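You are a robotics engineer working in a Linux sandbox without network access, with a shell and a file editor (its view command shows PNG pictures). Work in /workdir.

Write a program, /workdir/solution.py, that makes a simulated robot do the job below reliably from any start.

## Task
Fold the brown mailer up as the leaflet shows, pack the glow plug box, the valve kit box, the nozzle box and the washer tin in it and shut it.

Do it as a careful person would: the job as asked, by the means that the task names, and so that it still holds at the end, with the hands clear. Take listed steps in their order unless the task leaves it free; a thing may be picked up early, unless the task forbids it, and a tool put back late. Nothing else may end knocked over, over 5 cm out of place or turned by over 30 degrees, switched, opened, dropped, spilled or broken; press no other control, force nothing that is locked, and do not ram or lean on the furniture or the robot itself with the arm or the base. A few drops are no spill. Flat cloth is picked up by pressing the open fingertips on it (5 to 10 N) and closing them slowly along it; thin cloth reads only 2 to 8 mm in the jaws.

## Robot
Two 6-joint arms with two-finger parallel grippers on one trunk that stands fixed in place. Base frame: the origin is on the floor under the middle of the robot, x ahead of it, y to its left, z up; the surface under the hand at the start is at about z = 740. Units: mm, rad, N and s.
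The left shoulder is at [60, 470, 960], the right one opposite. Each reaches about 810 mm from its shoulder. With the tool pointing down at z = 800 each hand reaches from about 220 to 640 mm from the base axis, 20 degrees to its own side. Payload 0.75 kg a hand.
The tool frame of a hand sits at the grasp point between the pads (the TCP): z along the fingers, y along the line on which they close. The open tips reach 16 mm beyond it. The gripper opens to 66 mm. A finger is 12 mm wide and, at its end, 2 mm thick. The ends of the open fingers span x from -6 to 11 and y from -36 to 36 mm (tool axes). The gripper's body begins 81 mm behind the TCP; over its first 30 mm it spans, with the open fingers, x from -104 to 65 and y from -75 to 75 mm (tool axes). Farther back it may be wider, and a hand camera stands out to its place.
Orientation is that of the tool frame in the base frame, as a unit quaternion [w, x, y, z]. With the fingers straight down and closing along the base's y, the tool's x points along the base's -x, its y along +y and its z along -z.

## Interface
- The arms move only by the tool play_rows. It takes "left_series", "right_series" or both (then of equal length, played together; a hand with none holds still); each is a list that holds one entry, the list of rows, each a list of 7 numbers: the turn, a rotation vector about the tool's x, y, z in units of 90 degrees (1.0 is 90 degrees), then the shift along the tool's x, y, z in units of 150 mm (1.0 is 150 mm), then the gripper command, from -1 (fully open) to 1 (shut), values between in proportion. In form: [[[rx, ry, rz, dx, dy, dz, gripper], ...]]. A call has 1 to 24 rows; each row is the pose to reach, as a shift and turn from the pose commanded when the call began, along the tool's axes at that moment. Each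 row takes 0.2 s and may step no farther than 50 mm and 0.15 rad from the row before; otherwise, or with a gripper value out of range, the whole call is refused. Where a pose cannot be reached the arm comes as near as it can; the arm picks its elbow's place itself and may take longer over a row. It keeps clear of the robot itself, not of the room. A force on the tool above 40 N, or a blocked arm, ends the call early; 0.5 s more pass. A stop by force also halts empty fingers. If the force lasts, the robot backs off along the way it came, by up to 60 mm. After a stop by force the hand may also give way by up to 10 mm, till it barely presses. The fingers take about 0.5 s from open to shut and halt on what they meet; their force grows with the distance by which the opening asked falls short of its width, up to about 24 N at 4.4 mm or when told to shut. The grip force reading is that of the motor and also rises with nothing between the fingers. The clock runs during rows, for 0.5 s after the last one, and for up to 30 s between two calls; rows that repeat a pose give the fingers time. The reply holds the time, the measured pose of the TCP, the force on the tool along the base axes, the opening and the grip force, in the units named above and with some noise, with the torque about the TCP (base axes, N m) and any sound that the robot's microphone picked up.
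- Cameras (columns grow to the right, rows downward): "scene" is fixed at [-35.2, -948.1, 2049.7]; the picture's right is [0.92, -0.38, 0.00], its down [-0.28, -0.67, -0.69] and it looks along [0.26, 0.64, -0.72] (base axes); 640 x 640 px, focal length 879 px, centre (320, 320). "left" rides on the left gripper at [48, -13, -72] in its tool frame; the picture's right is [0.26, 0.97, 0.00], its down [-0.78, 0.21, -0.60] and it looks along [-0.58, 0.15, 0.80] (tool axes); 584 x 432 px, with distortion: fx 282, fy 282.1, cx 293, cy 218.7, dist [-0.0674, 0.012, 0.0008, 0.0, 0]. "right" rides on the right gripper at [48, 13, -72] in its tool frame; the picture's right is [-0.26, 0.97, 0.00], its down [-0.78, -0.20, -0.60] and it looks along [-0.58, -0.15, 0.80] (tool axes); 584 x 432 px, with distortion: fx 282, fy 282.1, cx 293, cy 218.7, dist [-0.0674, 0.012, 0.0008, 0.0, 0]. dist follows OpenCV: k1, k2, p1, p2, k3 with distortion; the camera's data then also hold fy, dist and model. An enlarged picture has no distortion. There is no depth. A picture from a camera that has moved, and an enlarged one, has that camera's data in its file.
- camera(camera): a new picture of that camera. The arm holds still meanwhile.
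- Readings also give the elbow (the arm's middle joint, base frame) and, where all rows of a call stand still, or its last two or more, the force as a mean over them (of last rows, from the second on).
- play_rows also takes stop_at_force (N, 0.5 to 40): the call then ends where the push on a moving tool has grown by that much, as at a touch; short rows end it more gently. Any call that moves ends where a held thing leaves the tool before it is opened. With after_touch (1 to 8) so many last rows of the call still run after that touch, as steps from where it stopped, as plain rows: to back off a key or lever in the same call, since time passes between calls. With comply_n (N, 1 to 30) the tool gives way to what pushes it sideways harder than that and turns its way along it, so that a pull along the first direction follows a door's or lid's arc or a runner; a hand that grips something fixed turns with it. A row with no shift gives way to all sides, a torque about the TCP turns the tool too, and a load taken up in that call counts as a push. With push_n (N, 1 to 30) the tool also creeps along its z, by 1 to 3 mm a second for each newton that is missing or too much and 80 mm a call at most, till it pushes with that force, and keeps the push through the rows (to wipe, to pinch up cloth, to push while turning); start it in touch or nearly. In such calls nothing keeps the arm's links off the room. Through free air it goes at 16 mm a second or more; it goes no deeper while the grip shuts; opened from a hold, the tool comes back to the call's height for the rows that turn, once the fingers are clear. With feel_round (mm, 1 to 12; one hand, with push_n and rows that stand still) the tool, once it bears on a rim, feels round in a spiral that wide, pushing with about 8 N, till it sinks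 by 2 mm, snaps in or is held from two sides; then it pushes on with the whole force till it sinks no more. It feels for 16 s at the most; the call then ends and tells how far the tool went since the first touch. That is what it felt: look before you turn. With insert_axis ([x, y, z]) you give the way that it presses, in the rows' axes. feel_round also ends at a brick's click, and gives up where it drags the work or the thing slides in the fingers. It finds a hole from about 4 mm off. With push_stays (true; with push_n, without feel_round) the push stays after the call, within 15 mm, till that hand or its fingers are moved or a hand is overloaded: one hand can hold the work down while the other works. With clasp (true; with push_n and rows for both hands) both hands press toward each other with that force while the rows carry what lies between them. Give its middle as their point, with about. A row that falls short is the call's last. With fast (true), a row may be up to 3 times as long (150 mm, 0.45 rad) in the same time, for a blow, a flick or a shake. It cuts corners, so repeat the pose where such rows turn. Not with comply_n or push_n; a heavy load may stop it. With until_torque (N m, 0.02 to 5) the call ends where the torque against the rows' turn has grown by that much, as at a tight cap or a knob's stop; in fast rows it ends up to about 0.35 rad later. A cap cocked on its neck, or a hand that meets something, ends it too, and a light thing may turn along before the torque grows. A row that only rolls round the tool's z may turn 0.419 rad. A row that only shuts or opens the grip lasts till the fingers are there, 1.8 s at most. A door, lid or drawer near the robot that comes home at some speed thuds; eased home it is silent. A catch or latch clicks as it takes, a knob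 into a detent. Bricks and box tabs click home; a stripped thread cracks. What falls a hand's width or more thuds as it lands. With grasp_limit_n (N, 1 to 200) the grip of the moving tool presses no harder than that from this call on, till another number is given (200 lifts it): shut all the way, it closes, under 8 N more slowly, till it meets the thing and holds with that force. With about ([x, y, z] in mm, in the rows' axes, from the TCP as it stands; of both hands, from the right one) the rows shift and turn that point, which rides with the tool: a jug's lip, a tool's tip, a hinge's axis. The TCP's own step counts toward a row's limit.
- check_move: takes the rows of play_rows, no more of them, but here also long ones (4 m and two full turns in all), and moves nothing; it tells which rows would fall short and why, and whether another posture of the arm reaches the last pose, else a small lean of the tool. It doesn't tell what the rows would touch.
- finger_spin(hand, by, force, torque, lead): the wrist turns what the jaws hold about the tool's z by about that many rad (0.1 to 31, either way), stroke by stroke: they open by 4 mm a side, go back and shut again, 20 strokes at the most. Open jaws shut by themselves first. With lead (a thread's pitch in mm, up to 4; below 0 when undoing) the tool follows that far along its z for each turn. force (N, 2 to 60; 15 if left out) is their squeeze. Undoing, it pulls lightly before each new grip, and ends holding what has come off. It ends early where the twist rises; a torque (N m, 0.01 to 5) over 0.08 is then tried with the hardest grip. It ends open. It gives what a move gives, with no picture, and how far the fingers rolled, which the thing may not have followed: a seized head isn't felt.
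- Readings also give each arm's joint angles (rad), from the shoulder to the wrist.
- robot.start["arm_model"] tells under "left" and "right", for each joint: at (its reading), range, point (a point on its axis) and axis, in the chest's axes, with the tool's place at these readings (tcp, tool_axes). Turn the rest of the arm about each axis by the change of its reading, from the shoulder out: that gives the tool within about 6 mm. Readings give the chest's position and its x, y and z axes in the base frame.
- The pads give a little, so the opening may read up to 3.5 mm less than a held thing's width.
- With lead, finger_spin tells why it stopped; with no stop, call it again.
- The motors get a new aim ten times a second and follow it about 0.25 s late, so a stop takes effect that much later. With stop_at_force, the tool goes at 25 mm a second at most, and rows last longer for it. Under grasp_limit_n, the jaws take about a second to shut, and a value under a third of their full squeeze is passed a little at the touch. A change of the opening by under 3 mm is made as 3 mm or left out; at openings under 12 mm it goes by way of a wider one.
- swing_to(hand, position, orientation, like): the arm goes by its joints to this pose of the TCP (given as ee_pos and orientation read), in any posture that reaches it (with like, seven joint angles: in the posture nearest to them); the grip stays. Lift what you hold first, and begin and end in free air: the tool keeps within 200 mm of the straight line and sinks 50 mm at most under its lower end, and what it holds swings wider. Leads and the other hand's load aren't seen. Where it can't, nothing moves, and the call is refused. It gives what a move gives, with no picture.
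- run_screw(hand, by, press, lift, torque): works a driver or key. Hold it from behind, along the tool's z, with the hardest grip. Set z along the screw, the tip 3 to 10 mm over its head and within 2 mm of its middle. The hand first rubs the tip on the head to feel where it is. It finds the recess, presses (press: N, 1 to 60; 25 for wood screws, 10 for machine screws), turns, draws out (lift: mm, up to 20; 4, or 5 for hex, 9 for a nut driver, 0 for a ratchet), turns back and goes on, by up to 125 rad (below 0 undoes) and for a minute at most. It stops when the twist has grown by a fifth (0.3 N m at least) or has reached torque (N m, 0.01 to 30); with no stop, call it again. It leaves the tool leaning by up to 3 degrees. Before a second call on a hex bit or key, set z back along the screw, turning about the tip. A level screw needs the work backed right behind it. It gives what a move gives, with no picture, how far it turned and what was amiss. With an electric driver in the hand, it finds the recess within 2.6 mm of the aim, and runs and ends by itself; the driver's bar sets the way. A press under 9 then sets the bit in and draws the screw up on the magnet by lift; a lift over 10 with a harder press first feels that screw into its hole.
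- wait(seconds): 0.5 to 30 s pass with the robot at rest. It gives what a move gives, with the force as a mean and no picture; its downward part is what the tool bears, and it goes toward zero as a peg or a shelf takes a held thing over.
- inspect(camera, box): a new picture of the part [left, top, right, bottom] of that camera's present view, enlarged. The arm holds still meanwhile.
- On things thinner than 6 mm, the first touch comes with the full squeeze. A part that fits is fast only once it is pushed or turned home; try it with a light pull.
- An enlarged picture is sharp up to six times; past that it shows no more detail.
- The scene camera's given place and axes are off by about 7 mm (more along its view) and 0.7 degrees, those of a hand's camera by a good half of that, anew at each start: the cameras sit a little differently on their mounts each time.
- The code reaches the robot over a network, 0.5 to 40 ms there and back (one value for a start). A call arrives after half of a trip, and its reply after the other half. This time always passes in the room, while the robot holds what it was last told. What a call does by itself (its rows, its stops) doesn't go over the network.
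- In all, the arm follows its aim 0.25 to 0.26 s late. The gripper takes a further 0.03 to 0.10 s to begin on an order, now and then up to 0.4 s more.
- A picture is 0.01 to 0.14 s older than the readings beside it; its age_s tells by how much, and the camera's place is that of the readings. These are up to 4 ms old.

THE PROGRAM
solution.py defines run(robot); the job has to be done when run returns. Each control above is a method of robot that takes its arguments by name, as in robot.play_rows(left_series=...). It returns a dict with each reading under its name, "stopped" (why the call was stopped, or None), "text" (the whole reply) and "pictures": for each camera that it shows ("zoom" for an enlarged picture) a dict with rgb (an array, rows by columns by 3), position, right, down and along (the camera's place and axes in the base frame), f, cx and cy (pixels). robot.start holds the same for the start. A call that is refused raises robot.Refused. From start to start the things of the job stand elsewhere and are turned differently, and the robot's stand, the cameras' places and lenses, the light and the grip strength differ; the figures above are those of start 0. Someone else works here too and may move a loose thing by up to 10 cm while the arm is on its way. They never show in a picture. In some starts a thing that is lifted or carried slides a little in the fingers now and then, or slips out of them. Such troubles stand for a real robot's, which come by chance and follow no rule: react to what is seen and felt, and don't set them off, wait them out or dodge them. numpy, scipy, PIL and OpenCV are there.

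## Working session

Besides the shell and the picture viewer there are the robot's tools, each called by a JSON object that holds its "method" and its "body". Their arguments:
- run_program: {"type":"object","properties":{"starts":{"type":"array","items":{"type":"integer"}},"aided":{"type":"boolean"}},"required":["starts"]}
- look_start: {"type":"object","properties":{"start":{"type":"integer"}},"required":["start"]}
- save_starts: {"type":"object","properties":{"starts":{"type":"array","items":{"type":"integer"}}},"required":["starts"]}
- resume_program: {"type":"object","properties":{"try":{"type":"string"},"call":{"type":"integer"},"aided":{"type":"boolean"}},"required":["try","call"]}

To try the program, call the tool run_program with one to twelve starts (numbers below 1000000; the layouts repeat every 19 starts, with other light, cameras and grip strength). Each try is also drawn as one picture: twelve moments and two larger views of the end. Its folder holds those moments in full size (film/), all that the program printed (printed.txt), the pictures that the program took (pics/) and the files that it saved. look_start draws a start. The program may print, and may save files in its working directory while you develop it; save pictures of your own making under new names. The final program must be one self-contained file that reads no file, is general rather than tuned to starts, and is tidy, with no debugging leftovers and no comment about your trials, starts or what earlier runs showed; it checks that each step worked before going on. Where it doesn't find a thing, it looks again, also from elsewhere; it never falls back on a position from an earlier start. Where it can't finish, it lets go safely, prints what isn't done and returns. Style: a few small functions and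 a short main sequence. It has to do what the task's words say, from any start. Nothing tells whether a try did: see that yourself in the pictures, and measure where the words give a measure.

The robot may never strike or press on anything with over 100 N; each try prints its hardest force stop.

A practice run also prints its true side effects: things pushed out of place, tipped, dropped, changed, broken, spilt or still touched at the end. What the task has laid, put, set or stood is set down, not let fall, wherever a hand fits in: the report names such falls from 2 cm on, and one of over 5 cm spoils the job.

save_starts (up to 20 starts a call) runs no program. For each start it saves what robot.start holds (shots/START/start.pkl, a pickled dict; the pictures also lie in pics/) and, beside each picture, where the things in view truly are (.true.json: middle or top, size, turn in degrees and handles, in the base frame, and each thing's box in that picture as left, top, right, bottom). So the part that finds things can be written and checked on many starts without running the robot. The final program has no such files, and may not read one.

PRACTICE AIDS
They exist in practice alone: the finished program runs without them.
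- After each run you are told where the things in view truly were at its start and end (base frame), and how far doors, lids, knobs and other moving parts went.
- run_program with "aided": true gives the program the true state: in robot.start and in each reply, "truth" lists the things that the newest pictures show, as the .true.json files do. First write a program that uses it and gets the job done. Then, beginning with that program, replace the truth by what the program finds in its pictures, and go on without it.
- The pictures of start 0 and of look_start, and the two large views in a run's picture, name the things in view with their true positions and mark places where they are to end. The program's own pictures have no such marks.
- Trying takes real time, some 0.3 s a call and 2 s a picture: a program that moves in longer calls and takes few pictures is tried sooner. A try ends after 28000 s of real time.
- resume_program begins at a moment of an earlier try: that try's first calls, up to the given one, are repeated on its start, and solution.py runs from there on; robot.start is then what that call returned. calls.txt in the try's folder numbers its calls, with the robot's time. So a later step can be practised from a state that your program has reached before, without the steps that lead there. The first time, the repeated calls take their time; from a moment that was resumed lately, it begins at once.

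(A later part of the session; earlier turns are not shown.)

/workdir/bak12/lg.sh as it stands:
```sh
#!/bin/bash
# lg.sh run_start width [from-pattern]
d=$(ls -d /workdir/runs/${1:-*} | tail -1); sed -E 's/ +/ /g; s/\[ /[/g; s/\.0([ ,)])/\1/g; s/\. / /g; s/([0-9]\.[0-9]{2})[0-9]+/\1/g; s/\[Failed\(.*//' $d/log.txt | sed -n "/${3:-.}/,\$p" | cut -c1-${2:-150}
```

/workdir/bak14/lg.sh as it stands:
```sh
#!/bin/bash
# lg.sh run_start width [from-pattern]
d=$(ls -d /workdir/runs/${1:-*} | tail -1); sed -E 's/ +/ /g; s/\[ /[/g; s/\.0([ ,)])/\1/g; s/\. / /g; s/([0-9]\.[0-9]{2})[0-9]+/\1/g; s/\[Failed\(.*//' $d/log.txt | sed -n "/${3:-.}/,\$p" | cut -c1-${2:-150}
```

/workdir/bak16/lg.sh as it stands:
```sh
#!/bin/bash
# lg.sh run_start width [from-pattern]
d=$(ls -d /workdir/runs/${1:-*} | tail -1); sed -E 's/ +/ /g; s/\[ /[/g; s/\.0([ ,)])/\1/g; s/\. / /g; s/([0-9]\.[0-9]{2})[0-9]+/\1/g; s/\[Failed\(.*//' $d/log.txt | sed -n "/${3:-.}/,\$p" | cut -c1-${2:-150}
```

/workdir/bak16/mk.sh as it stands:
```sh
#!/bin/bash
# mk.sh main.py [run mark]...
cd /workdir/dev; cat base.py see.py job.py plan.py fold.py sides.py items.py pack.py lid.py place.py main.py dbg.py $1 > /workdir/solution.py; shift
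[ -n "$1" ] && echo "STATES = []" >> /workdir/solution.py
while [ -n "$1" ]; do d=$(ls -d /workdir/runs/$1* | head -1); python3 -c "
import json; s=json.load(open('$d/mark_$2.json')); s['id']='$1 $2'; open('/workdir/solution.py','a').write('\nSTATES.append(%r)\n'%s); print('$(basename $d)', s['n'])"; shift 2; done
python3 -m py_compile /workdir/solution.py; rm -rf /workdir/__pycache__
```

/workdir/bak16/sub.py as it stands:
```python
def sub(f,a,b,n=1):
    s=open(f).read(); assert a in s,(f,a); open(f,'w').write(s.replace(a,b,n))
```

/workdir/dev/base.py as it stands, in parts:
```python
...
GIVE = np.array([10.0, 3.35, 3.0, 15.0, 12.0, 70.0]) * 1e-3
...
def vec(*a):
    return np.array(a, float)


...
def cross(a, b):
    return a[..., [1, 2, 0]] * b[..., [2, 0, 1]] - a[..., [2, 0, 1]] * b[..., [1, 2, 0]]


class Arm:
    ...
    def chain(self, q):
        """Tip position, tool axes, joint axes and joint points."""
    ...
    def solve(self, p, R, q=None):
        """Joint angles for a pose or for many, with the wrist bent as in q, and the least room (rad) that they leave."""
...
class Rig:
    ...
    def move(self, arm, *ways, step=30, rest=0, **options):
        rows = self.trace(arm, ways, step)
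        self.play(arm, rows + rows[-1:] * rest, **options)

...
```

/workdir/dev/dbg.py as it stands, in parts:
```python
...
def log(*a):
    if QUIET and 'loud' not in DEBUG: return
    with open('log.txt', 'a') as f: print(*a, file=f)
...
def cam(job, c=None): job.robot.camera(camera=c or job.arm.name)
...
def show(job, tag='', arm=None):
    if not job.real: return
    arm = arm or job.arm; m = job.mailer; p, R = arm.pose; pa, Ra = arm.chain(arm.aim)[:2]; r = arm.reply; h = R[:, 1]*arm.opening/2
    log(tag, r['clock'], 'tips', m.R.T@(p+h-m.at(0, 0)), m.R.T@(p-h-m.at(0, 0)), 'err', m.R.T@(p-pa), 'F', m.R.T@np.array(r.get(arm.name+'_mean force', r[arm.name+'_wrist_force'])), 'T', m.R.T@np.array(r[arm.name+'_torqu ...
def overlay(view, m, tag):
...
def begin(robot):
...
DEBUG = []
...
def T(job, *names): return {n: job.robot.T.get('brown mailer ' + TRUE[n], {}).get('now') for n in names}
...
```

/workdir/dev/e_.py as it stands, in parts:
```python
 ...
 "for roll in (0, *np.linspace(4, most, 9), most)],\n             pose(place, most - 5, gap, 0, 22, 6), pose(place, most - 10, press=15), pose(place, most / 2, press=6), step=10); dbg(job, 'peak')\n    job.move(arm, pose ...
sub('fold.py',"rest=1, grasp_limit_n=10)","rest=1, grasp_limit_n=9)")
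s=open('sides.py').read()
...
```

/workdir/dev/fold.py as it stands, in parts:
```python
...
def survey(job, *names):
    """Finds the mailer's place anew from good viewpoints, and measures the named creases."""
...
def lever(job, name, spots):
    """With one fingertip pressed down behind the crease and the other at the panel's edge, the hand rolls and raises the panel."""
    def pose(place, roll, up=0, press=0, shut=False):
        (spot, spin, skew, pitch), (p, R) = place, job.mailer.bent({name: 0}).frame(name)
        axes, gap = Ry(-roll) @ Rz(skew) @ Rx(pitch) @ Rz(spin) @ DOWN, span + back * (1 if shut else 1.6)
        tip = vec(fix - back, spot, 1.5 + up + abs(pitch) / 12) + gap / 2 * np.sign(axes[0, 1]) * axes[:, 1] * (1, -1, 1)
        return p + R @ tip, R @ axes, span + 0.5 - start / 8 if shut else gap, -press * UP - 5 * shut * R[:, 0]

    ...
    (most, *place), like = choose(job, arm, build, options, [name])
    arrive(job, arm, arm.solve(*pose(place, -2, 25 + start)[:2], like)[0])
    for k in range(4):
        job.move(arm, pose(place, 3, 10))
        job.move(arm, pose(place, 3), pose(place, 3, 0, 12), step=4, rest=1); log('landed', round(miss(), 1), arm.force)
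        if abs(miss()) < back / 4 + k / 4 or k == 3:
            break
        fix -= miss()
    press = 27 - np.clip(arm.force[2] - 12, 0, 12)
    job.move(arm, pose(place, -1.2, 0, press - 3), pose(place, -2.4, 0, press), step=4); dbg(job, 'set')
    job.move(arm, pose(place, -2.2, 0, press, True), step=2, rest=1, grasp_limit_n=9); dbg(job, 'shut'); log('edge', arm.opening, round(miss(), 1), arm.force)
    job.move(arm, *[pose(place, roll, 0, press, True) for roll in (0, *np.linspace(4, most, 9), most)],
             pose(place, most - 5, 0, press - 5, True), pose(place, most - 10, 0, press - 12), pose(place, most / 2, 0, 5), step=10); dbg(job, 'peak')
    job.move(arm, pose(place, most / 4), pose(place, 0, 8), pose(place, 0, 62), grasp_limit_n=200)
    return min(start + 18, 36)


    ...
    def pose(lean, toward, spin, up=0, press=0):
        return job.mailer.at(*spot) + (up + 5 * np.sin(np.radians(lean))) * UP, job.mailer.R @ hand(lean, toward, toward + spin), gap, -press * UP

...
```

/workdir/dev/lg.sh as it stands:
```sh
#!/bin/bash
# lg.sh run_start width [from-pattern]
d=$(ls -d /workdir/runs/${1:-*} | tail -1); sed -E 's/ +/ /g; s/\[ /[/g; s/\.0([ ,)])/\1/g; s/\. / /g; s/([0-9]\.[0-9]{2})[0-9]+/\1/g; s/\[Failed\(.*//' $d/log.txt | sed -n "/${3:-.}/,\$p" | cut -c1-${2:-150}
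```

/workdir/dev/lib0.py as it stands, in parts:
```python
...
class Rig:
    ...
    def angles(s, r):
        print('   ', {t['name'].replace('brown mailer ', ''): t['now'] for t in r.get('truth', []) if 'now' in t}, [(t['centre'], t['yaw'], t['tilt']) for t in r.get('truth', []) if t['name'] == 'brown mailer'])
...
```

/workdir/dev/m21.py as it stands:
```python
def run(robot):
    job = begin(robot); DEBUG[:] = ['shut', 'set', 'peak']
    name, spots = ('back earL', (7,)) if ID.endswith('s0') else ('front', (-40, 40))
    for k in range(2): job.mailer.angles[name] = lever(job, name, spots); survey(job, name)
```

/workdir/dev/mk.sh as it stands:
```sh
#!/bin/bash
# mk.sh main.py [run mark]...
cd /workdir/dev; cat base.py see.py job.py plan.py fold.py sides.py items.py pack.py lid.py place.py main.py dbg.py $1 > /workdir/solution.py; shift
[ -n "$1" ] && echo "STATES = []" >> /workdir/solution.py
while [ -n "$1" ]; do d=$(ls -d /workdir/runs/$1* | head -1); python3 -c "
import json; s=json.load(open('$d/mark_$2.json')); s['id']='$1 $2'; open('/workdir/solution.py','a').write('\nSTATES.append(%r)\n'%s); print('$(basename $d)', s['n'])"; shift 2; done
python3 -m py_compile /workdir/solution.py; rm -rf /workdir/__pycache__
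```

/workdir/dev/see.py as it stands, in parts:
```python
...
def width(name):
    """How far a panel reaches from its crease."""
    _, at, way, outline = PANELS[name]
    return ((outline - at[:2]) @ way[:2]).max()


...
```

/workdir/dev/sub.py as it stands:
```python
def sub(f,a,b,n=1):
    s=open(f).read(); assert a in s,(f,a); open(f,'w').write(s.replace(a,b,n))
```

{"method": "resume_program", "body": {"try": "096_start53", "call": 68, "aided": true}}

```text
start 53: the program crashed; ended at 116 s after 8 calls; force stops 1, the hardest at 40 N; side effects: mailer is still touched; mailer front is still touched; picture: runs/098_start53/film.png
truly, at the start (base frame, mm): brown mailer middle [375.0, 359.0, 741.0], turned -67.0 degrees; glow plug box middle [571.0, 43.0, 762.0], turned -77.0 degrees; brown mailer inside top [379.0, 360.0, 743.0], turned -67.0 degrees; valve kit box middle [502.0, 61.0, 761.0], turned -77.0 degrees; nozzle box middle [387.0, 49.0, 762.0], turned -83.0 degrees; washer tin middle [450.0, -21.0, 761.0], turned -80.0 degrees; brown mailer back wall middle [451.0, 392.0, 741.0], turned to -0.0 degrees (shut 90.0, open 0.0); brown mailer lid middle [526.0, 424.0, 741.0], turned to -0.0 degrees (shut 90.0, open 0.0); brown mailer left back ear middle [405.0, 495.0, 741.0], turned to 0.0 degrees (shut 90.0, open 0.0); brown mailer left lid wing middle [486.0, 519.0, 741.0], turned to 0.0 degrees (shut 90.0, open 0.0); brown mailer left outer wall middle [326.0, 471.0, 741.0], turned to -0.0 degrees (shut 90.0, open 0.0); brown mailer right back ear middle [495.0, 287.0, 741.0], turned to 0.0 degrees (shut 90.0, open 0.0); brown mailer right lid wing middle [568.0, 329.0, 741.0], turned to 0.0 degrees (shut 90.0, open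 0.0); brown mailer front wall middle [299.0, 326.0, 741.0], turned to 0.0 degrees (shut 90.0, open 0.0); brown mailer right outer wall middle [424.0, 246.0, 741.0], turned to -0.0 degrees (shut 90.0, open 0.0); brown mailer left wall top middle [314.0, 501.0, 741.0], turned to 0.0 degrees (shut 90.0, open 0.0)
truly, at the end (base frame, mm): brown mailer middle [377.0, 351.0, 741.0], turned -68.0 degrees; glow plug box middle [571.0, 43.0, 762.0], turned -77.0 degrees; brown mailer inside top [381.0, 352.0, 743.0], turned -68.0 degrees; valve kit box middle [502.0, 61.0, 761.0], turned -77.0 degrees; nozzle box middle [387.0, 49.0, 762.0], turned -83.0 degrees; washer tin middle [450.0, -21.0, 761.0], turned -80.0 degrees; brown mailer front wall middle [310.0, 323.0, 764.0], turned to 50.3 degrees (shut 90.0, open 0.0); brown mailer right front ear middle [354.0, 218.0, 763.0], turned to 0.0 degrees (shut 90.0, open 0.0); brown mailer right outer wall middle [424.0, 237.0, 742.0], turned to 0.4 degrees (shut 90.0, open 0.0); brown mailer right wall top middle [436.0, 207.0, 742.0], turned to -0.0 degrees (shut 90.0, open 0.0); brown mailer back wall middle [454.0, 382.0, 741.0], turned to -0.0 degrees (shut 90.0, open 0.0); brown mailer left front ear middle [268.0, 429.0, 763.0], turned to 0.0 degrees (shut 90.0, open 0.0); brown mailer right inner wall middle [448.0, 178.0, 742.0], turned to -0.0 degrees (shut 90.0, open 0.0); brown mailer right back ear middle [496.0, 276.0, 742.0], turned to 0.0 degrees (shut 90.0, open 0.0); brown mailer left outer wall middle [331.0, 464.0, 742.0], turned to 0.1 degrees (shut 90.0, open 0.0); brown mailer left wall top middle [319.0, 494.0, 742.0], turned to -0.0 degrees (shut 90.0, open 0.0)
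truly, parts that move: brown mailer back wall turns from 90 (shut) to 0 (open) degrees: -0 at the start, -0 to -0 on the way, -0 at the end; brown mailer lid turns from 90 (shut) to 0 (open) degrees: -0 at the start, -0 to 0.2 on the way, 0.2 at the end; brown mailer left back ear turns from 90 (shut) to 0 (open) degrees: 0 at the start, 0 to 28.1 on the way, 28.1 at the end; brown mailer left lid wing turns from 90 (shut) to 0 (open) degrees: 0 at the start, 0 to 0.1 on the way, 0.1 at the end; brown mailer left outer wall turns from 90 (shut) to 0 (open) degrees: -0 at the start, -0 to 0.1 on the way, 0.1 at the end; brown mailer right back ear turns from 90 (shut) to 0 (open) degrees: 0 at the start, 0 to 0 on the way, 0 at the end; brown mailer right lid wing turns from 90 (shut) to 0 (open) degrees: 0 at the start, 0 to 0 on the way, 0 at the end; brown mailer front wall turns from 90 (shut) to 0 (open) degrees: 0 at the start, 0 to 50.3 on the way, 50.3 at the end
Traceback (most recent call last):
  File "solution.py", line 1784, in run
    for k in range(2): job.mailer.angles[name] = lever(job, name, spots); survey(job, name)
                                                 ~~~~~^^^^^^^^^^^^^^^^^^
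  File "solution.py", line 916, in lever
    job.move(arm, *[pose(place, roll, 0, press, True) for roll in (0, *np.linspace(4, most, 9), most)],
    ~~~~~~~~^^^^^^^^^^^^^^^^^^^^^^^^^^^^^^^^^^^^^^^^^^^^^^^^^^^^^^^^^^^^^^^^^^^^^^^^^^^^^^^^^^^^^^^^^^^
  File "solution.py", line 182, in move
    self.play(arm, rows + rows[-1:] * rest, **options)
    ~~~~~~~~~^^^^^^^^^^^^^^^^^^^^^^^^^^^^^^^^^^^^^^^^^
  File "solution.py", line 177, in play
    raise Failed(f"the {arm.name} hand was stopped ({reply['stopped'] or 'out of reach'})")
<run_path>.Failed: the left hand was stopped (stopped in row 12 (left hand): the force on the tool passed its limit at 40 N (the readings are from after the stop); the commanded pose is now the measured one)
```

```bash
cd /workdir/dev; ./lg.sh '*' 200
```

```text
state 096_start53 s1
 #69 LBE=28 x=375 y=351 z=742 yaw=23 nox=387 noy=49 noz=762 vax=502 vay=61 vaz=761 glx=571 gly=43 glz=762 wax=450 way=-21 waz=761
choose 0.29 [50, 40, 90, 0, 0]
@69
go [0 0.] 0 21
look 0.97 63 [-0.1 -5 2.4] 0.2
landed 0.7 [-4 2.6 13.8]
set 111.5 tips [-49.7 -39.6 3.1] [-115.5 -39.9 0.6] err [-0.7 0.2 0.2] F [1.8 -3.3 16.7] T [1.6 -1.4 -0.5] op 65.9 0.0
shut 113 tips [-50.7 -40 3 ] [-112 -40.2 0.6] err [-0.9 -0.1 -0 ] F [-9.3 4.1 17 ] T [0.3 -6.1 2.4] op 61.3 6.8
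edge 61.3 1.7 [-10.1 0.1 17 ]
 TXT 76 115.8 ['stopped in row 12 (left hand): the force on the tool passed its limit at 40 N (the readings are from after the stop); the commanded pose is now the measured one'] stopped in row 12 (le
 #76 FW=50
```

```bash
cd /workdir/dev; python3 - <<'EOF'
from sub import sub
sub('fold.py', '''[pose(place, roll, 0, press, True) for roll in (0, *np.linspace(4, most, 9), most)],
             pose(place, most - 5, 0, press - 5, True), pose(place, most - 10, 0, press - 12), pose(place, most / 2, 0, 5), step=10)''',
'''[pose(place, roll, 0, press * (1 - roll / 140), True) for roll in (0, *np.linspace(4, most, 9), most, most - 5)],
             pose(place, most - 10, 0, press / 2), pose(place, most / 2, 0, 5), step=10)''')
EOF
./mk.sh m21.py 096_start53 s1 096_start59 s0 096_start70 s0; cat off.py; cat s6.py
```

```text
096_start53 68
096_start59 33
096_start70 64
# offline: the program's parts with the state of a mark, and a run's pictures as views
import os; os.environ['OMP_NUM_THREADS']=os.environ['OPENBLAS_NUM_THREADS']='1'
import glob, json, pickle, sys
D='/workdir/dev/'
for f_ in ('base.py','see.py','job.py','plan.py','fold.py','sides.py','items.py','pack.py','lid.py','place.py','main.py','dbg.py'):
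    if os.path.exists(D+f_): exec(compile(open(D+f_).read(),f_,'exec'))
def log(*a):
    if not QUIET or 'loud' in DEBUG: print(*a)
def load(run, name):
    d=sorted(glob.glob('/workdir/runs/'+run+('' if 'start' in run else '*')))[0]; globals()['STATE']=json.load(open(f'{d}/mark_{name}.json'))
    class Fake: start=pickle.load(open('/workdir/shots/0/start.pkl','rb')); Refused=Exception
    job=begin(Fake()); job.dir=d
    for a in job.arms: a.raw=a.aim-a.zero; a.opening=a.gap
    return job
def shot(job, f, opening=66):
    pic=json.load(open(f[:-4]+'.json')); pic['rgb']=cv2.imread(f)[...,::-1]; view=View(pic)
    if 'left' in f or 'right' in f:
        arm=job.left if 'left' in f else job.right; R=view.R@arm.mount[1].T
        q=arm.solve(view.p-R@arm.mount[0]+arm.offset,R)[0]+arm.zero; view.p,view.R=arm.eye(q); view.hide_fingers(*arm.chain(q)[:2],opening)
    return view
def files(job, pat='*'): return [f for f in sorted(glob.glob(job.dir+'/pics/'+pat+'.png')) if '/000_' not in f]
def camera_files(job): return [f for f in sorted(glob.glob(job.dir+'/pics/*.png'),key=lambda f:int(os.path.basename(f).split('_')[0])) if '/000_' not in f]
exec(open('/workdir/dev/off.py').read())
import time, io, contextlib
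from multiprocessing import Pool
survey=lambda *a:None
def log(*a):
    if not QUIET and a[0] in SHOW: print('  ',*a)
SHOW=('here','there','way') if 'v' in sys.argv else ()
def one(run):
    out=io.StringIO()
    with contextlib.redirect_stdout(out):
        job=load(run,'cal' if os.path.exists('/workdir/runs/'+run+'/mark_cal.json') else 's0'); job=Rehearsal(job,job.mailer); print(run,end=': '); ims=[]
        for k,(task,stage,wish) in enumerate(STAGES[1:int(os.environ.get('N', 10))]):
            t=time.process_time(); job.costs=[0]; m0=job.mailer
            if k==0: draw_bench(job,'/tmp/b%s.png'%run); ims.append(cv2.imread('/tmp/b%s.png'%run))
            try: wish and arrange(job,stage,wish); moved=np.linalg.norm(job.mailer.at(99,0)-m0.at(99,0))>3; stage[0](job,*stage[1:])
            except Failed as e: print(k,'FAILED',e); break
            d=job.mailer.p-job.left.points[1]
            print('[%d %s%.1f %ds]'%(k+1,int(moved)*('(%d,%d,%d) '%(*job.mailer.p[:2],job.mailer.bearing)),max(job.costs),time.process_time()-t),end=' ')
            if k in (1,2,3,4): draw_bench(job,'/tmp/b%s.png'%run); ims.append(cv2.imread('/tmp/b%s.png'%run))
    return out.getvalue(), np.hstack([i[30:200,20:230] for i in (ims+[ims[0]*0]*5)[:5]])
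if __name__=='__main__':
    runs=[os.path.basename(d) for a in sys.argv[1:] if a!='v' for d in sorted(glob.glob('/workdir/runs/'+a)) if os.path.exists(d+'/mark_cal.json') or os.path.exists(d+'/mark_s0.json')]; ims=[]
    with Pool(2) as P:
        for o,im in P.imap(one,runs): print(re.sub(' +',' ',o),flush=True); ims.append(im)
    cv2.imwrite('/workdir/pics/m.png',np.vstack(ims))
```

{"method": "resume_program", "body": {"try": "096_start59", "call": 33, "aided": true}}

```text
start 59: the program ran to its end; ended at 75 s after 22 calls; force stops 0; side effects: none; picture: runs/099_start59/film.png
truly, at the start (base frame, mm): brown mailer middle [438.0, 228.0, 741.0], turned -67.0 degrees; glow plug box middle [564.0, -96.0, 762.0], turned -81.0 degrees; brown mailer inside top [441.0, 229.0, 743.0], turned -67.0 degrees; valve kit box middle [497.0, -73.0, 761.0], turned -81.0 degrees; nozzle box middle [381.0, -78.0, 762.0], turned -87.0 degrees; washer tin middle [440.0, -152.0, 761.0], turned -84.0 degrees; brown mailer front wall middle [361.0, 195.0, 741.0], turned to 0.0 degrees (shut 90.0, open 0.0); spares board middle [473.0, -106.0, 746.0], turned -84.0 degrees; brown mailer right front ear middle [406.0, 91.0, 741.0], turned to -0.0 degrees (shut 90.0, open 0.0); brown mailer left front ear middle [318.0, 301.0, 741.0], turned to -0.0 degrees (shut 90.0, open 0.0); brown mailer right outer wall middle [485.0, 115.0, 741.0], turned to -0.0 degrees (shut 90.0, open 0.0); blue cloth middle [436.0, -346.0, 758.0], its own corners [[553.0, -305.0, 751.0], [516.0, -386.0, 741.0], [338.0, -338.0, 741.0], [435.0, -255.0, 748.0]], 26% lying open; brown mailer right wall top middle [498.0, 85.0, 741.0], turned to 0.0 degrees (shut 90.0, open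 0.0); brown mailer left outer wall middle [390.0, 340.0, 741.0], turned to -0.0 degrees (shut 90.0, open 0.0); brown mailer right inner wall middle [510.0, 55.0, 741.0], turned to 0.0 degrees (shut 90.0, open 0.0); brown mailer back wall middle [514.0, 260.0, 741.0], turned to -0.0 degrees (shut 90.0, open 0.0)
truly, at the end (base frame, mm): brown mailer middle [441.0, 218.0, 742.0], turned -67.0 degrees; glow plug box middle [564.0, -96.0, 762.0], turned -81.0 degrees; brown mailer inside top [445.0, 220.0, 743.0], turned -67.0 degrees; valve kit box middle [497.0, -73.0, 761.0], turned -81.0 degrees; nozzle box middle [381.0, -78.0, 762.0], turned -87.0 degrees; washer tin middle [440.0, -152.0, 761.0], turned -84.0 degrees; brown mailer left back ear middle [475.0, 350.0, 756.0], turned to 37.2 degrees (shut 90.0, open 0.0); brown mailer left inner wall middle [369.0, 391.0, 742.0], turned to -0.0 degrees (shut 90.0, open 0.0); brown mailer left wall top middle [381.0, 361.0, 742.0], turned to -0.0 degrees (shut 90.0, open 0.0); brown mailer left outer wall middle [394.0, 331.0, 742.0], turned to 0.0 degrees (shut 90.0, open 0.0); brown mailer left lid wing middle [554.0, 377.0, 742.0], turned to 0.1 degrees (shut 90.0, open 0.0); orange t-shirt middle [391.0, 601.0, 783.0], its own corners (two of the hem, then the upper outer ends) [[273.0, 591.0, 749.0], [428.0, 621.0, 745.0], [303.0, 477.0, 756.0], [307.0, 675.0, 749.0]], the middle of its top edge [525.0, 541.0, 746.0], 14% lying open; brown mailer back wall middle [518.0, 250.0, 741.0], turned to -0.0 degrees (shut 90.0, open 0.0); brown mailer left front ear middle [322.0, 292.0, 742.0], turned to 0.0 degrees (shut 90.0, open 0.0); laundry tray middle [399.0, 594.0, 762.0], turned -85.0 degrees; brown mailer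 lid middle [593.0, 281.0, 742.0], turned to 0.0 degrees (shut 90.0, open 0.0)
truly, parts that move: brown mailer front wall turns from 90 (shut) to 0 (open) degrees: 0 at the start, 0 to 0 on the way, -0 at the end; brown mailer right front ear turns from 90 (shut) to 0 (open) degrees: -0 at the start, -0 to -0 on the way, -0 at the end; brown mailer left front ear turns from 90 (shut) to 0 (open) degrees: -0 at the start, -0 to -0 on the way, 0 at the end; brown mailer right outer wall turns from 90 (shut) to 0 (open) degrees: -0 at the start, -0 to -0 on the way, -0 at the end; brown mailer right wall top turns from 90 (shut) to 0 (open) degrees: 0 at the start, 0 to 0 on the way, 0 at the end; brown mailer left outer wall turns from 90 (shut) to 0 (open) degrees: -0 at the start, -0 to -0 on the way, 0 at the end; brown mailer right inner wall turns from 90 (shut) to 0 (open) degrees: 0 at the start, 0 to 0 on the way, 0 at the end; brown mailer back wall turns from 90 (shut) to 0 (open) degrees: -0 at the start, -0 to -0 on the way, -0 at the end
```

```bash
cd /workdir/dev; ./lg.sh '*' 200
```

```text
state 096_start59 s0
 #34 x=438 y=228 z=741 yaw=23 nox=381 noy=-78 noz=762 vax=497 vay=-73 vaz=761 glx=564 gly=-96 glz=762 wax=440 way=-152 waz=761
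choose 0.62 [50, 7, 90, 0, 0]
@35
go [0 0.] 0 16
look 0.89 65 [-0.3 -1.1 0.6] -0.0
landed -1.8 [-4.1 4 5.6]
set 46.7 tips [75.6 80.8 2.8] [75.6 146 0.1] err [-0.2 -0.8 -0.2] F [6.9 -6.7 13.2] T [4.2 0.4 0.6] op 65.3 0.0
shut 47.8 tips [75.6 82.6 2.5] [75.4 142.7 0.3] err [-0.4 0.8 -0.4] F [-4.4 9 22.4] T [-5.2 -2.1 -1.5] op 60.1 8.0
edge 60.1 0.6 [-7.4 6.8 22.4]
 #42 LBE=15 x=442 y=217
peak 51.5 tips [75.7 80.9 3.5] [76 139.3 30.6] err [-0 -1.1 0.4] F [5.6 -7.3 -0 ] T [-0.7 -0.5 0.8] op 64.4 0.1
 #43 LBE=19
@43
go [0 0.] 0 14
look 0.95 260 [0.6 -8.4 -2.3] -0.7
gauge back earL 19 0.8 18.6
choose 0.71 [50, 7, 90, 0, 0]
@45
go [0.1 -0 ] 0.3 17
look 0.8 65 [-0.4 -2.8 2.3] 0.2
landed -1 [-2.9 1.2 7.4]
set 66.1 tips [76.6 81.5 2.5] [76.2 143.5 -0.2] err [0.5 -0.6 -0.5] F [6.2 -7.1 14 ] T [1.2 -0 1.4] op 62 0.9
shut 67.2 tips [76.6 83.7 2.7] [76.3 139 0.2] err [0.6 0.7 -0.4] F [-4.1 7.1 18.7] T [-5.7 -1.8 0.5] op 55.4 7.8
edge 55.4 1.7 [-6.3 5.2 18.7]
 #52 LBE=37
peak 70.9 tips [76.3 81.4 3.8] [76.3 138 30 ] err [0.4 -0.5 0.7] F [7.1 -8.4 -0.8] T [-0.4 -0.6 0.8] op 62.4 0.0
@53
go [0 0.] 0 8
look 0.93 240 [-0.9 3.2 -0.9] 0.2
gauge back earL 37 0.6 37.2
```

```bash
cd /workdir/dev; python3 - <<'EOF'
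from sub import sub
sub('fold.py', '''    job.move(arm, *[pose(place, roll, 0, press * (1 - roll / 140), True) for roll in (0, *np.linspace(4, most, 9), most, most - 5)],
             pose(place, most - 10, 0, press / 2), pose(place, most / 2, 0, 5), step=10)''',
'''    ways = [pose(place, roll, 0, press * (1 - roll / 140), True) for roll in (0, *np.linspace(4, most, 9), most, most - 5)]
    if 'lever' in DEBUG:
        for k in range(5): job.move(arm, *ways[:2], step=10); ways = ways[2:]; show(job, 'roll'); cam(job)
    job.move(arm, *ways, pose(place, most - 10, 0, press / 2), pose(place, most / 2, 0, 5), step=10)''')
sub('dbg.py', """'T', m.R.T@np.array(r[arm.name+'_torque'])*10, 'op'""", """'pred', m.R.T@predicted(arm), 'op'""")
open('dbg.py', 'a').write('''def predicted(arm):
    p, R, axes, points = arm.chain(arm.aim); J = np.hstack([cross(axes, p - points) / 1000, axes])
    tau = vec(4.6, 3 + 1.25 * 5, 7.6, 2, 2, 5) * 1e-3 * arm.lean / GIVE
    return -arm.load - np.linalg.solve(J, tau)[:3]
''')
EOF
cat > m21.py <<'EOF'
def run(robot):
    job = begin(robot); DEBUG[:] = ['shut', 'set', 'peak', 'lever']
    name, spots = ('back earL', (7,)) if ID.endswith('s0') else ('front', (-40, 40)); log(width(name))
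    for k in range(1): job.mailer.angles[name] = lever(job, name, spots); survey(job, name)
EOF
./mk.sh m21.py 096_start53 s1 096_start59 s0 096_start70 s0
```

```text
096_start53 68
096_start59 33
096_start70 64
```

{"method": "resume_program", "body": {"try": "096_start59", "call": 33, "aided": true}}

```text
start 59: the program ran to its end; ended at 61 s after 22 calls; force stops 0; side effects: none; picture: runs/100_start59/film.png
truly, at the start (base frame, mm): brown mailer middle [438.0, 228.0, 741.0], turned -67.0 degrees; glow plug box middle [564.0, -96.0, 762.0], turned -81.0 degrees; brown mailer inside top [441.0, 229.0, 743.0], turned -67.0 degrees; valve kit box middle [497.0, -73.0, 761.0], turned -81.0 degrees; nozzle box middle [381.0, -78.0, 762.0], turned -87.0 degrees; washer tin middle [440.0, -152.0, 761.0], turned -84.0 degrees; brown mailer front wall middle [361.0, 195.0, 741.0], turned to 0.0 degrees (shut 90.0, open 0.0); spares board middle [473.0, -106.0, 746.0], turned -84.0 degrees; brown mailer right front ear middle [406.0, 91.0, 741.0], turned to -0.0 degrees (shut 90.0, open 0.0); brown mailer left front ear middle [318.0, 301.0, 741.0], turned to -0.0 degrees (shut 90.0, open 0.0); brown mailer right outer wall middle [485.0, 115.0, 741.0], turned to -0.0 degrees (shut 90.0, open 0.0); blue cloth middle [436.0, -346.0, 758.0], its own corners [[553.0, -305.0, 751.0], [516.0, -386.0, 741.0], [338.0, -338.0, 741.0], [435.0, -255.0, 748.0]], 26% lying open; brown mailer right wall top middle [498.0, 85.0, 741.0], turned to 0.0 degrees (shut 90.0, open 0.0); brown mailer left outer wall middle [390.0, 340.0, 741.0], turned to -0.0 degrees (shut 90.0, open 0.0); brown mailer right inner wall middle [510.0, 55.0, 741.0],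 turned to 0.0 degrees (shut 90.0, open 0.0); brown mailer back wall middle [514.0, 260.0, 741.0], turned to -0.0 degrees (shut 90.0, open 0.0)
truly, at the end (base frame, mm): brown mailer middle [441.0, 216.0, 742.0], turned -68.0 degrees; glow plug box middle [564.0, -96.0, 762.0], turned -81.0 degrees; brown mailer inside top [445.0, 217.0, 743.0], turned -68.0 degrees; valve kit box middle [497.0, -73.0, 761.0], turned -81.0 degrees; nozzle box middle [381.0, -78.0, 762.0], turned -87.0 degrees; washer tin middle [440.0, -152.0, 761.0], turned -84.0 degrees; brown mailer left inner wall middle [370.0, 388.0, 742.0], turned to -0.0 degrees (shut 90.0, open 0.0); brown mailer left back ear middle [473.0, 351.0, 747.0], turned to 14.0 degrees (shut 90.0, open 0.0); brown mailer left wall top middle [382.0, 359.0, 742.0], turned to -0.0 degrees (shut 90.0, open 0.0); brown mailer left outer wall middle [394.0, 329.0, 742.0], turned to 0.2 degrees (shut 90.0, open 0.0); orange t-shirt middle [391.0, 601.0, 783.0], its own corners (two of the hem, then the upper outer ends) [[273.0, 591.0, 749.0], [428.0, 621.0, 745.0], [303.0, 477.0, 756.0], [307.0, 675.0, 749.0]], the middle of its top edge [525.0, 541.0, 746.0], 14% lying open; brown mailer left lid wing middle [554.0, 374.0, 742.0], turned to 0.1 degrees (shut 90.0, open 0.0); laundry tray middle [399.0, 594.0, 762.0], turned -85.0 degrees; brown mailer left front ear middle [322.0, 290.0, 742.0], turned to 0.0 degrees (shut 90.0, open 0.0); brown mailer back wall middle [518.0, 247.0, 742.0], turned to -0.0 degrees (shut 90.0, open 0.0); brown mailer lid middle [593.0, 278.0, 742.0], turned to 0.0 degrees (shut 90.0, open 0.0)
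truly, parts that move: brown mailer front wall turns from 90 (shut) to 0 (open) degrees: 0 at the start, 0 to 0 on the way, -0 at the end; brown mailer right front ear turns from 90 (shut) to 0 (open) degrees: -0 at the start, -0 to -0 on the way, -0 at the end; brown mailer left front ear turns from 90 (shut) to 0 (open) degrees: -0 at the start, -0 to -0 on the way, 0 at the end; brown mailer right outer wall turns from 90 (shut) to 0 (open) degrees: -0 at the start, -0 to -0 on the way, -0 at the end; brown mailer right wall top turns from 90 (shut) to 0 (open) degrees: 0 at the start, 0 to 0 on the way, 0 at the end; brown mailer left outer wall turns from 90 (shut) to 0 (open) degrees: -0 at the start, -0 to 0.2 on the way, 0.2 at the end; brown mailer right inner wall turns from 90 (shut) to 0 (open) degrees: 0 at the start, 0 to 0 on the way, 0 at the end; brown mailer back wall turns from 90 (shut) to 0 (open) degrees: -0 at the start, -0 to -0 on the way, -0 at the end
```

```bash
cd /workdir/dev; ./lg.sh '*' 200
```

```text
state 096_start59 s0
 #34 x=438 y=228 z=741 yaw=23 nox=381 noy=-78 noz=762 vax=497 vay=-73 vaz=761 glx=564 gly=-96 glz=762 wax=440 way=-152 waz=761
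51.5
choose 0.62 [50, 7, 90, 0, 0]
@35
go [0 0.] 0 16
look 0.89 65 [-0.4 -1.1 0.7] -0.0
landed -1 [-2.8 0.9 7.4]
set 46.7 tips [75.1 81.5 2.7] [75.2 146.7 -0 ] err [-0.7 -0.1 -0.3] F [6.6 -7.3 13.3] pred [13.4 -11.8 20.6] op 65.3 0.1
shut 47.8 tips [75.3 83.2 2.1] [75 142.9 0 ] err [-0.7 1.3 -0.8] F [-4.6 8.1 21.3] pred [-12.5 16.1 32 ] op 59.7 8.8
edge 59.7 1.2 [-7.2 5.9 21.3]
 #42 LBE=8
roll 48.7 tips [75.3 82.9 2.9] [74.8 142.2 6.8] err [-0.8 0.7 -0.3] F [-7.9 11 21.9] pred [-13.4 17.8 32.3] op 59.4 7.9
 #44 LBE=22
roll 50.1 tips [75.6 82.6 2.8] [75.1 138.9 18.3] err [-0.5 0 -0.4] F [-6.6 11.7 20.5] pred [-13.5 19.6 29.8] op 58.4 8.3
 #46 LBE=35
roll 51.5 tips [75.5 82.8 3.5] [75 133.3 28.7] err [-0.6 -0.6 -0.5] F [-6.7 10.8 16.4] pred [-14 21.8 27.7] op 56.4 7.5
 #48 LBE=47
roll 52.6 tips [75.7 82.1 4.5] [75.6 124.5 37.1] err [-0.2 -2.1 -0.8] F [-3.7 9.7 7.4] pred [-15.1 24.8 26.1] op 53.5 2.0
 #50 LBE=13 y=215
roll 53.5 tips [73.2 79.2 3.8] [73.8 112.5 41.4] err [-2.4 -5.3 -3.3] F [-6.1 10 11.5] pred [-17.6 29.5 25.1] op 50.2 0.1
 #52 LBE=10 x=441
peak 55.2 tips [75.7 79.7 3.6] [75.8 138.1 30.8] err [-0.1 -2.3 0.6] F [6.4 -8.1 -1.1] pred [13.8 -16.3 -0.8] op 64.4 0.0
 #53 LBE=14
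@53
go [0 0.] 0 14
look 0.95 255 [-0.8 -8.9 -2.5] -0.6
gauge back earL 15 0.9 14.0
```

```bash
cd /workdir/dev; python3 - <<'EOF'
from sub import sub
sub('fold.py', "span + 0.5 - start / 8 if shut else gap", "span - start / 8 - roll / 6 if shut else gap")
EOF
./mk.sh m21.py 096_start53 s1 096_start59 s0 096_start70 s0
```

```text
096_start53 68
096_start59 33
096_start70 64
```

{"method": "resume_program", "body": {"try": "096_start53", "call": 68, "aided": true}}

```text
start 53: the program ran to its end; ended at 125 s after 21 calls; force stops 0; side effects: none; picture: runs/101_start53/film.png
truly, at the start (base frame, mm): brown mailer middle [375.0, 359.0, 741.0], turned -67.0 degrees; glow plug box middle [571.0, 43.0, 762.0], turned -77.0 degrees; brown mailer inside top [379.0, 360.0, 743.0], turned -67.0 degrees; valve kit box middle [502.0, 61.0, 761.0], turned -77.0 degrees; nozzle box middle [387.0, 49.0, 762.0], turned -83.0 degrees; washer tin middle [450.0, -21.0, 761.0], turned -80.0 degrees; brown mailer back wall middle [451.0, 392.0, 741.0], turned to -0.0 degrees (shut 90.0, open 0.0); brown mailer lid middle [526.0, 424.0, 741.0], turned to -0.0 degrees (shut 90.0, open 0.0); brown mailer left back ear middle [405.0, 495.0, 741.0], turned to 0.0 degrees (shut 90.0, open 0.0); brown mailer left lid wing middle [486.0, 519.0, 741.0], turned to 0.0 degrees (shut 90.0, open 0.0); brown mailer left outer wall middle [326.0, 471.0, 741.0], turned to -0.0 degrees (shut 90.0, open 0.0); brown mailer right back ear middle [495.0, 287.0, 741.0], turned to 0.0 degrees (shut 90.0, open 0.0); brown mailer right lid wing middle [568.0, 329.0, 741.0], turned to 0.0 degrees (shut 90.0, open 0.0); brown mailer front wall middle [299.0, 326.0, 741.0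], turned to 0.0 degrees (shut 90.0, open 0.0); brown mailer right outer wall middle [424.0, 246.0, 741.0], turned to -0.0 degrees (shut 90.0, open 0.0); brown mailer left wall top middle [314.0, 501.0, 741.0], turned to 0.0 degrees (shut 90.0, open 0.0)
truly, at the end (base frame, mm): brown mailer middle [379.0, 351.0, 742.0], turned -68.0 degrees; glow plug box middle [571.0, 43.0, 762.0], turned -77.0 degrees; brown mailer inside top [383.0, 352.0, 743.0], turned -68.0 degrees; valve kit box middle [502.0, 61.0, 761.0], turned -77.0 degrees; nozzle box middle [387.0, 49.0, 762.0], turned -83.0 degrees; washer tin middle [450.0, -21.0, 761.0], turned -80.0 degrees; brown mailer front wall middle [303.0, 320.0, 745.0], turned to 6.7 degrees (shut 90.0, open 0.0); brown mailer right front ear middle [347.0, 215.0, 745.0], turned to 0.0 degrees (shut 90.0, open 0.0); brown mailer left front ear middle [261.0, 425.0, 745.0], turned to 0.0 degrees (shut 90.0, open 0.0); brown mailer right outer wall middle [426.0, 238.0, 742.0], turned to 0.1 degrees (shut 90.0, open 0.0); brown mailer left outer wall middle [333.0, 464.0, 742.0], turned to 0.1 degrees (shut 90.0, open 0.0); brown mailer right wall top middle [438.0, 208.0, 742.0], turned to 0.0 degrees (shut 90.0, open 0.0); brown mailer back wall middle [456.0, 382.0, 742.0], turned to -0.0 degrees (shut 90.0, open 0.0); brown mailer left wall top middle [320.0, 494.0, 742.0], turned to -0.0 degrees (shut 90.0, open 0.0); brown mailer right inner wall middle [450.0, 178.0, 742.0], turned to 0.0 degrees (shut 90.0, open 0.0); brown mailer left back ear middle [413.0, 484.0, 753.0], turned to 28.1 degrees (shut 90.0, open 0.0)
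truly, parts that move: brown mailer back wall turns from 90 (shut) to 0 (open) degrees: -0 at the start, -0 to -0 on the way, -0 at the end; brown mailer lid turns from 90 (shut) to 0 (open) degrees: -0 at the start, -0 to 0.2 on the way, 0.2 at the end; brown mailer left back ear turns from 90 (shut) to 0 (open) degrees: 0 at the start, 0 to 28.1 on the way, 28.1 at the end; brown mailer left lid wing turns from 90 (shut) to 0 (open) degrees: 0 at the start, 0 to 0.1 on the way, 0.1 at the end; brown mailer left outer wall turns from 90 (shut) to 0 (open) degrees: -0 at the start, -0 to 0.1 on the way, 0.1 at the end; brown mailer right back ear turns from 90 (shut) to 0 (open) degrees: 0 at the start, 0 to 0 on the way, 0 at the end; brown mailer right lid wing turns from 90 (shut) to 0 (open) degrees: 0 at the start, 0 to 0 on the way, 0 at the end; brown mailer front wall turns from 90 (shut) to 0 (open) degrees: 0 at the start, 0 to 18.4 on the way, 6.7 at the end
```

```bash
cd /workdir/dev; ./lg.sh '*' 200
```

```text
state 096_start53 s1
 #69 LBE=28 x=375 y=351 z=742 yaw=23 nox=387 noy=49 noz=762 vax=502 vay=61 vaz=761 glx=571 gly=43 glz=762 wax=450 way=-21 waz=761
58.0
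choose 0.29 [50, 40, 90, 0, 0]
@69
go [0 0.] 0 21
look 0.97 63 [-0.1 -5 2.4] 0.2
landed 0.7 [-4 2.6 13.8]
set 111.5 tips [-49.7 -39.6 3.1] [-115.5 -39.9 0.6] err [-0.7 0.2 0.2] F [1.8 -3.3 16.7] pred [9.3 -12.2 17 ] op 65.9 0.0
shut 113 tips [-50.7 -40 3 ] [-112 -40.2 0.6] err [-0.9 -0.1 -0 ] F [-9.3 4.1 17 ] pred [-11.3 6.8 22.7] op 61.3 6.8
edge 61.3 1.7 [-10.1 0.1 17 ]
 #76 FW=6
roll 113.9 tips [-49.9 -39.7 3 ] [-111.1 -39.3 6.8] err [-0.1 0.5 -0.3] F [-9.4 6.8 20.4] pred [-15.4 11.7 32.4] op 61.3 6.3
 #78 FW=18
roll 114.9 tips [-49.6 -39.5 3.3] [-108.1 -38.9 18.6] err [0.5 0.8 -0.5] F [-10 5.4 18.5] pred [-16.7 11.1 29.9] op 60.5 7.1
 #80 FW=7 x=378
roll 116.4 tips [-49 -39.4 3.4] [-96.2 -39.1 26.3] err [4.5 0.8 -2.5] F [-7.4 4 10.9] pred [-17.9 10.7 27.6] op 52.4 0.1
roll 117.4 tips [-48.8 -39 3.5] [-90.3 -38.8 35 ] err [4.1 1.1 -3.4] F [-7.8 4.4 10.4] pred [-19.1 10.4 25.8] op 52.1 0.0
roll 118.4 tips [-48.5 -38.4 3.7] [-80.2 -38.5 39.5] err [4.9 1.5 -5.5] F [-7.1 3.4 9.2] pred [-20.3 10.3 24.4] op 47.8 0.1
peak 120.2 tips [-47.5 -40 3.7] [-106.7 -40 31.2] err [1.9 0 0.5] F [5.4 -2.4 -0.7] pred [12.5 -10.8 -2.3] op 65.3 0.1
@87
go [0 0.] 0 9
look 0.98 249 [4.3 -0.2 -0.7] -0.3
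gauge front 4 1 6.7
```

```bash
cd /workdir/dev; python3 - <<'EOF'
from sub import sub
sub('fold.py', "span - start / 8 - roll / 6 if shut else gap", "span - 2 - start / 8 - roll / 8 if shut else gap")
sub('fold.py', "grasp_limit_n=9)", "grasp_limit_n=15)")
EOF
./mk.sh m21.py 096_start53 s1 096_start59 s0 096_start70 s0
```

```text
096_start53 68
096_start59 33
096_start70 64
```

{"method": "resume_program", "body": {"try": "096_start53", "call": 68, "aided": true}}

```text
start 53: the program ran to its end; ended at 125 s after 21 calls; force stops 0; side effects: none; picture: runs/102_start53/film.png
truly, at the start (base frame, mm): brown mailer middle [375.0, 359.0, 741.0], turned -67.0 degrees; glow plug box middle [571.0, 43.0, 762.0], turned -77.0 degrees; brown mailer inside top [379.0, 360.0, 743.0], turned -67.0 degrees; valve kit box middle [502.0, 61.0, 761.0], turned -77.0 degrees; nozzle box middle [387.0, 49.0, 762.0], turned -83.0 degrees; washer tin middle [450.0, -21.0, 761.0], turned -80.0 degrees; brown mailer back wall middle [451.0, 392.0, 741.0], turned to -0.0 degrees (shut 90.0, open 0.0); brown mailer lid middle [526.0, 424.0, 741.0], turned to -0.0 degrees (shut 90.0, open 0.0); brown mailer left back ear middle [405.0, 495.0, 741.0], turned to 0.0 degrees (shut 90.0, open 0.0); brown mailer left lid wing middle [486.0, 519.0, 741.0], turned to 0.0 degrees (shut 90.0, open 0.0); brown mailer left outer wall middle [326.0, 471.0, 741.0], turned to -0.0 degrees (shut 90.0, open 0.0); brown mailer right back ear middle [495.0, 287.0, 741.0], turned to 0.0 degrees (shut 90.0, open 0.0); brown mailer right lid wing middle [568.0, 329.0, 741.0], turned to 0.0 degrees (shut 90.0, open 0.0); brown mailer front wall middle [299.0, 326.0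, 741.0], turned to 0.0 degrees (shut 90.0, open 0.0); brown mailer right outer wall middle [424.0, 246.0, 741.0], turned to -0.0 degrees (shut 90.0, open 0.0); brown mailer left wall top middle [314.0, 501.0, 741.0], turned to 0.0 degrees (shut 90.0, open 0.0)
truly, at the end (base frame, mm): brown mailer middle [383.0, 354.0, 742.0], turned -67.0 degrees; glow plug box middle [571.0, 43.0, 762.0], turned -77.0 degrees; brown mailer inside top [386.0, 355.0, 743.0], turned -67.0 degrees; valve kit box middle [502.0, 61.0, 761.0], turned -77.0 degrees; nozzle box middle [387.0, 49.0, 762.0], turned -83.0 degrees; washer tin middle [450.0, -21.0, 761.0], turned -80.0 degrees; brown mailer front wall middle [307.0, 321.0, 743.0], turned to 3.1 degrees (shut 90.0, open 0.0); brown mailer right front ear middle [352.0, 217.0, 743.0], turned to 0.0 degrees (shut 90.0, open 0.0); brown mailer left front ear middle [263.0, 426.0, 743.0], turned to 0.0 degrees (shut 90.0, open 0.0); brown mailer right outer wall middle [431.0, 241.0, 742.0], turned to 0.1 degrees (shut 90.0, open 0.0); brown mailer left outer wall middle [335.0, 466.0, 742.0], turned to 0.1 degrees (shut 90.0, open 0.0); brown mailer right wall top middle [443.0, 211.0, 742.0], turned to 0.0 degrees (shut 90.0, open 0.0); brown mailer back wall middle [459.0, 386.0, 742.0], turned to -0.0 degrees (shut 90.0, open 0.0); brown mailer left wall top middle [322.0, 496.0, 742.0], turned to -0.0 degrees (shut 90.0, open 0.0); brown mailer right inner wall middle [456.0, 182.0, 742.0], turned to 0.0 degrees (shut 90.0, open 0.0); brown mailer left back ear middle [414.0, 488.0, 753.0], turned to 28.1 degrees (shut 90.0, open 0.0)
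truly, parts that move: brown mailer back wall turns from 90 (shut) to 0 (open) degrees: -0 at the start, -0 to -0 on the way, -0 at the end; brown mailer lid turns from 90 (shut) to 0 (open) degrees: -0 at the start, -0 to 0.2 on the way, 0.2 at the end; brown mailer left back ear turns from 90 (shut) to 0 (open) degrees: 0 at the start, 0 to 28.1 on the way, 28.1 at the end; brown mailer left lid wing turns from 90 (shut) to 0 (open) degrees: 0 at the start, 0 to 0.1 on the way, 0.1 at the end; brown mailer left outer wall turns from 90 (shut) to 0 (open) degrees: -0 at the start, -0 to 0.1 on the way, 0.1 at the end; brown mailer right back ear turns from 90 (shut) to 0 (open) degrees: 0 at the start, 0 to 0 on the way, 0 at the end; brown mailer right lid wing turns from 90 (shut) to 0 (open) degrees: 0 at the start, 0 to 0 on the way, 0 at the end; brown mailer front wall turns from 90 (shut) to 0 (open) degrees: 0 at the start, 0 to 18.3 on the way, 3.1 at the end
```

```bash
cd /workdir/dev; ./lg.sh '*' 200 look
```

```text
look 0.97 63 [-0.1 -5 2.4] 0.2
landed 0.7 [-4 2.6 13.8]
set 111.5 tips [-49.7 -39.7 3.2] [-115.5 -40 0.6] err [-0.7 0.1 0.3] F [2.8 -3.8 17.4] pred [9.3 -12.2 17 ] op 65.9 0.0
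shut 112.5 tips [-51.7 -40.1 2.9] [-112.5 -40.4 0.4] err [-1.7 -0.2 -0.1] F [-9.2 4 17 ] pred [-11.3 6.8 22.7] op 60.8 11.1
edge 60.8 2.7 [-10 0 17.]
 #76 FW=6
roll 113.4 tips [-51.3 -39.8 3.1] [-111.1 -39.2 6.8] err [-0.8 0.5 -0.3] F [-9.3 6.4 20.2] pred [-15.4 11.7 32.4] op 59.9 9.5
 #78 FW=18
roll 114.9 tips [-50.8 -39.6 3.2] [-108.2 -38.9 18.5] err [-0.1 0.7 -0.5] F [-10.1 5 18.1] pred [-16.7 11.1 29.9] op 59.4 11.4
 #80 FW=3 x=383 y=354
roll 116.4 tips [-49.1 -39.5 3.4] [-95.2 -39.2 25.8] err [4.9 0.6 -2.6] F [-7.3 4.8 12.2] pred [-17.9 10.7 27.6] op 51.3 0.1
roll 117.4 tips [-48.7 -39.2 3.5] [-89.6 -38.9 34.4] err [4.5 0.9 -3.7] F [-7.7 4.7 10.3] pred [-19.1 10.4 25.8] op 51.3 0.0
roll 118.5 tips [-46.3 -39 3.1] [-80.4 -38.7 41.8] err [5.9 1.1 -4.7] F [-6.7 3.5 9.9] pred [-20.3 10.3 24.4] op 51.6 0.1
peak 120.3 tips [-46.9 -39.7 3.2] [-106.6 -39.7 31 ] err [2.2 0.3 0.1] F [5.9 -3.2 -2.2] pred [12.5 -10.8 -2.3] op 65.9 0.1
@87
go [0 0.] 0 9
look 0.95 236 [8.3 0.8 -0.9] 0.5
gauge front 2 1.3 3.1
```

```bash
cd /workdir/dev; python3 - <<'EOF'
from sub import sub
sub('fold.py', "span - 2 - start / 8 - roll / 8 if shut else gap", "span - start / 8 - roll / 10 if shut else gap")
sub('fold.py', "grasp_limit_n=15)", "grasp_limit_n=10)")
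sub('fold.py', "press * (1 - roll / 140)", "press")
sub('fold.py', "press = 27 - np.clip(arm.force[2] - 12, 0, 12)", "press = 34")
EOF
./mk.sh m21.py 096_start53 s1 096_start59 s0 096_start70 s0
```

```text
096_start53 68
096_start59 33
096_start70 64
```

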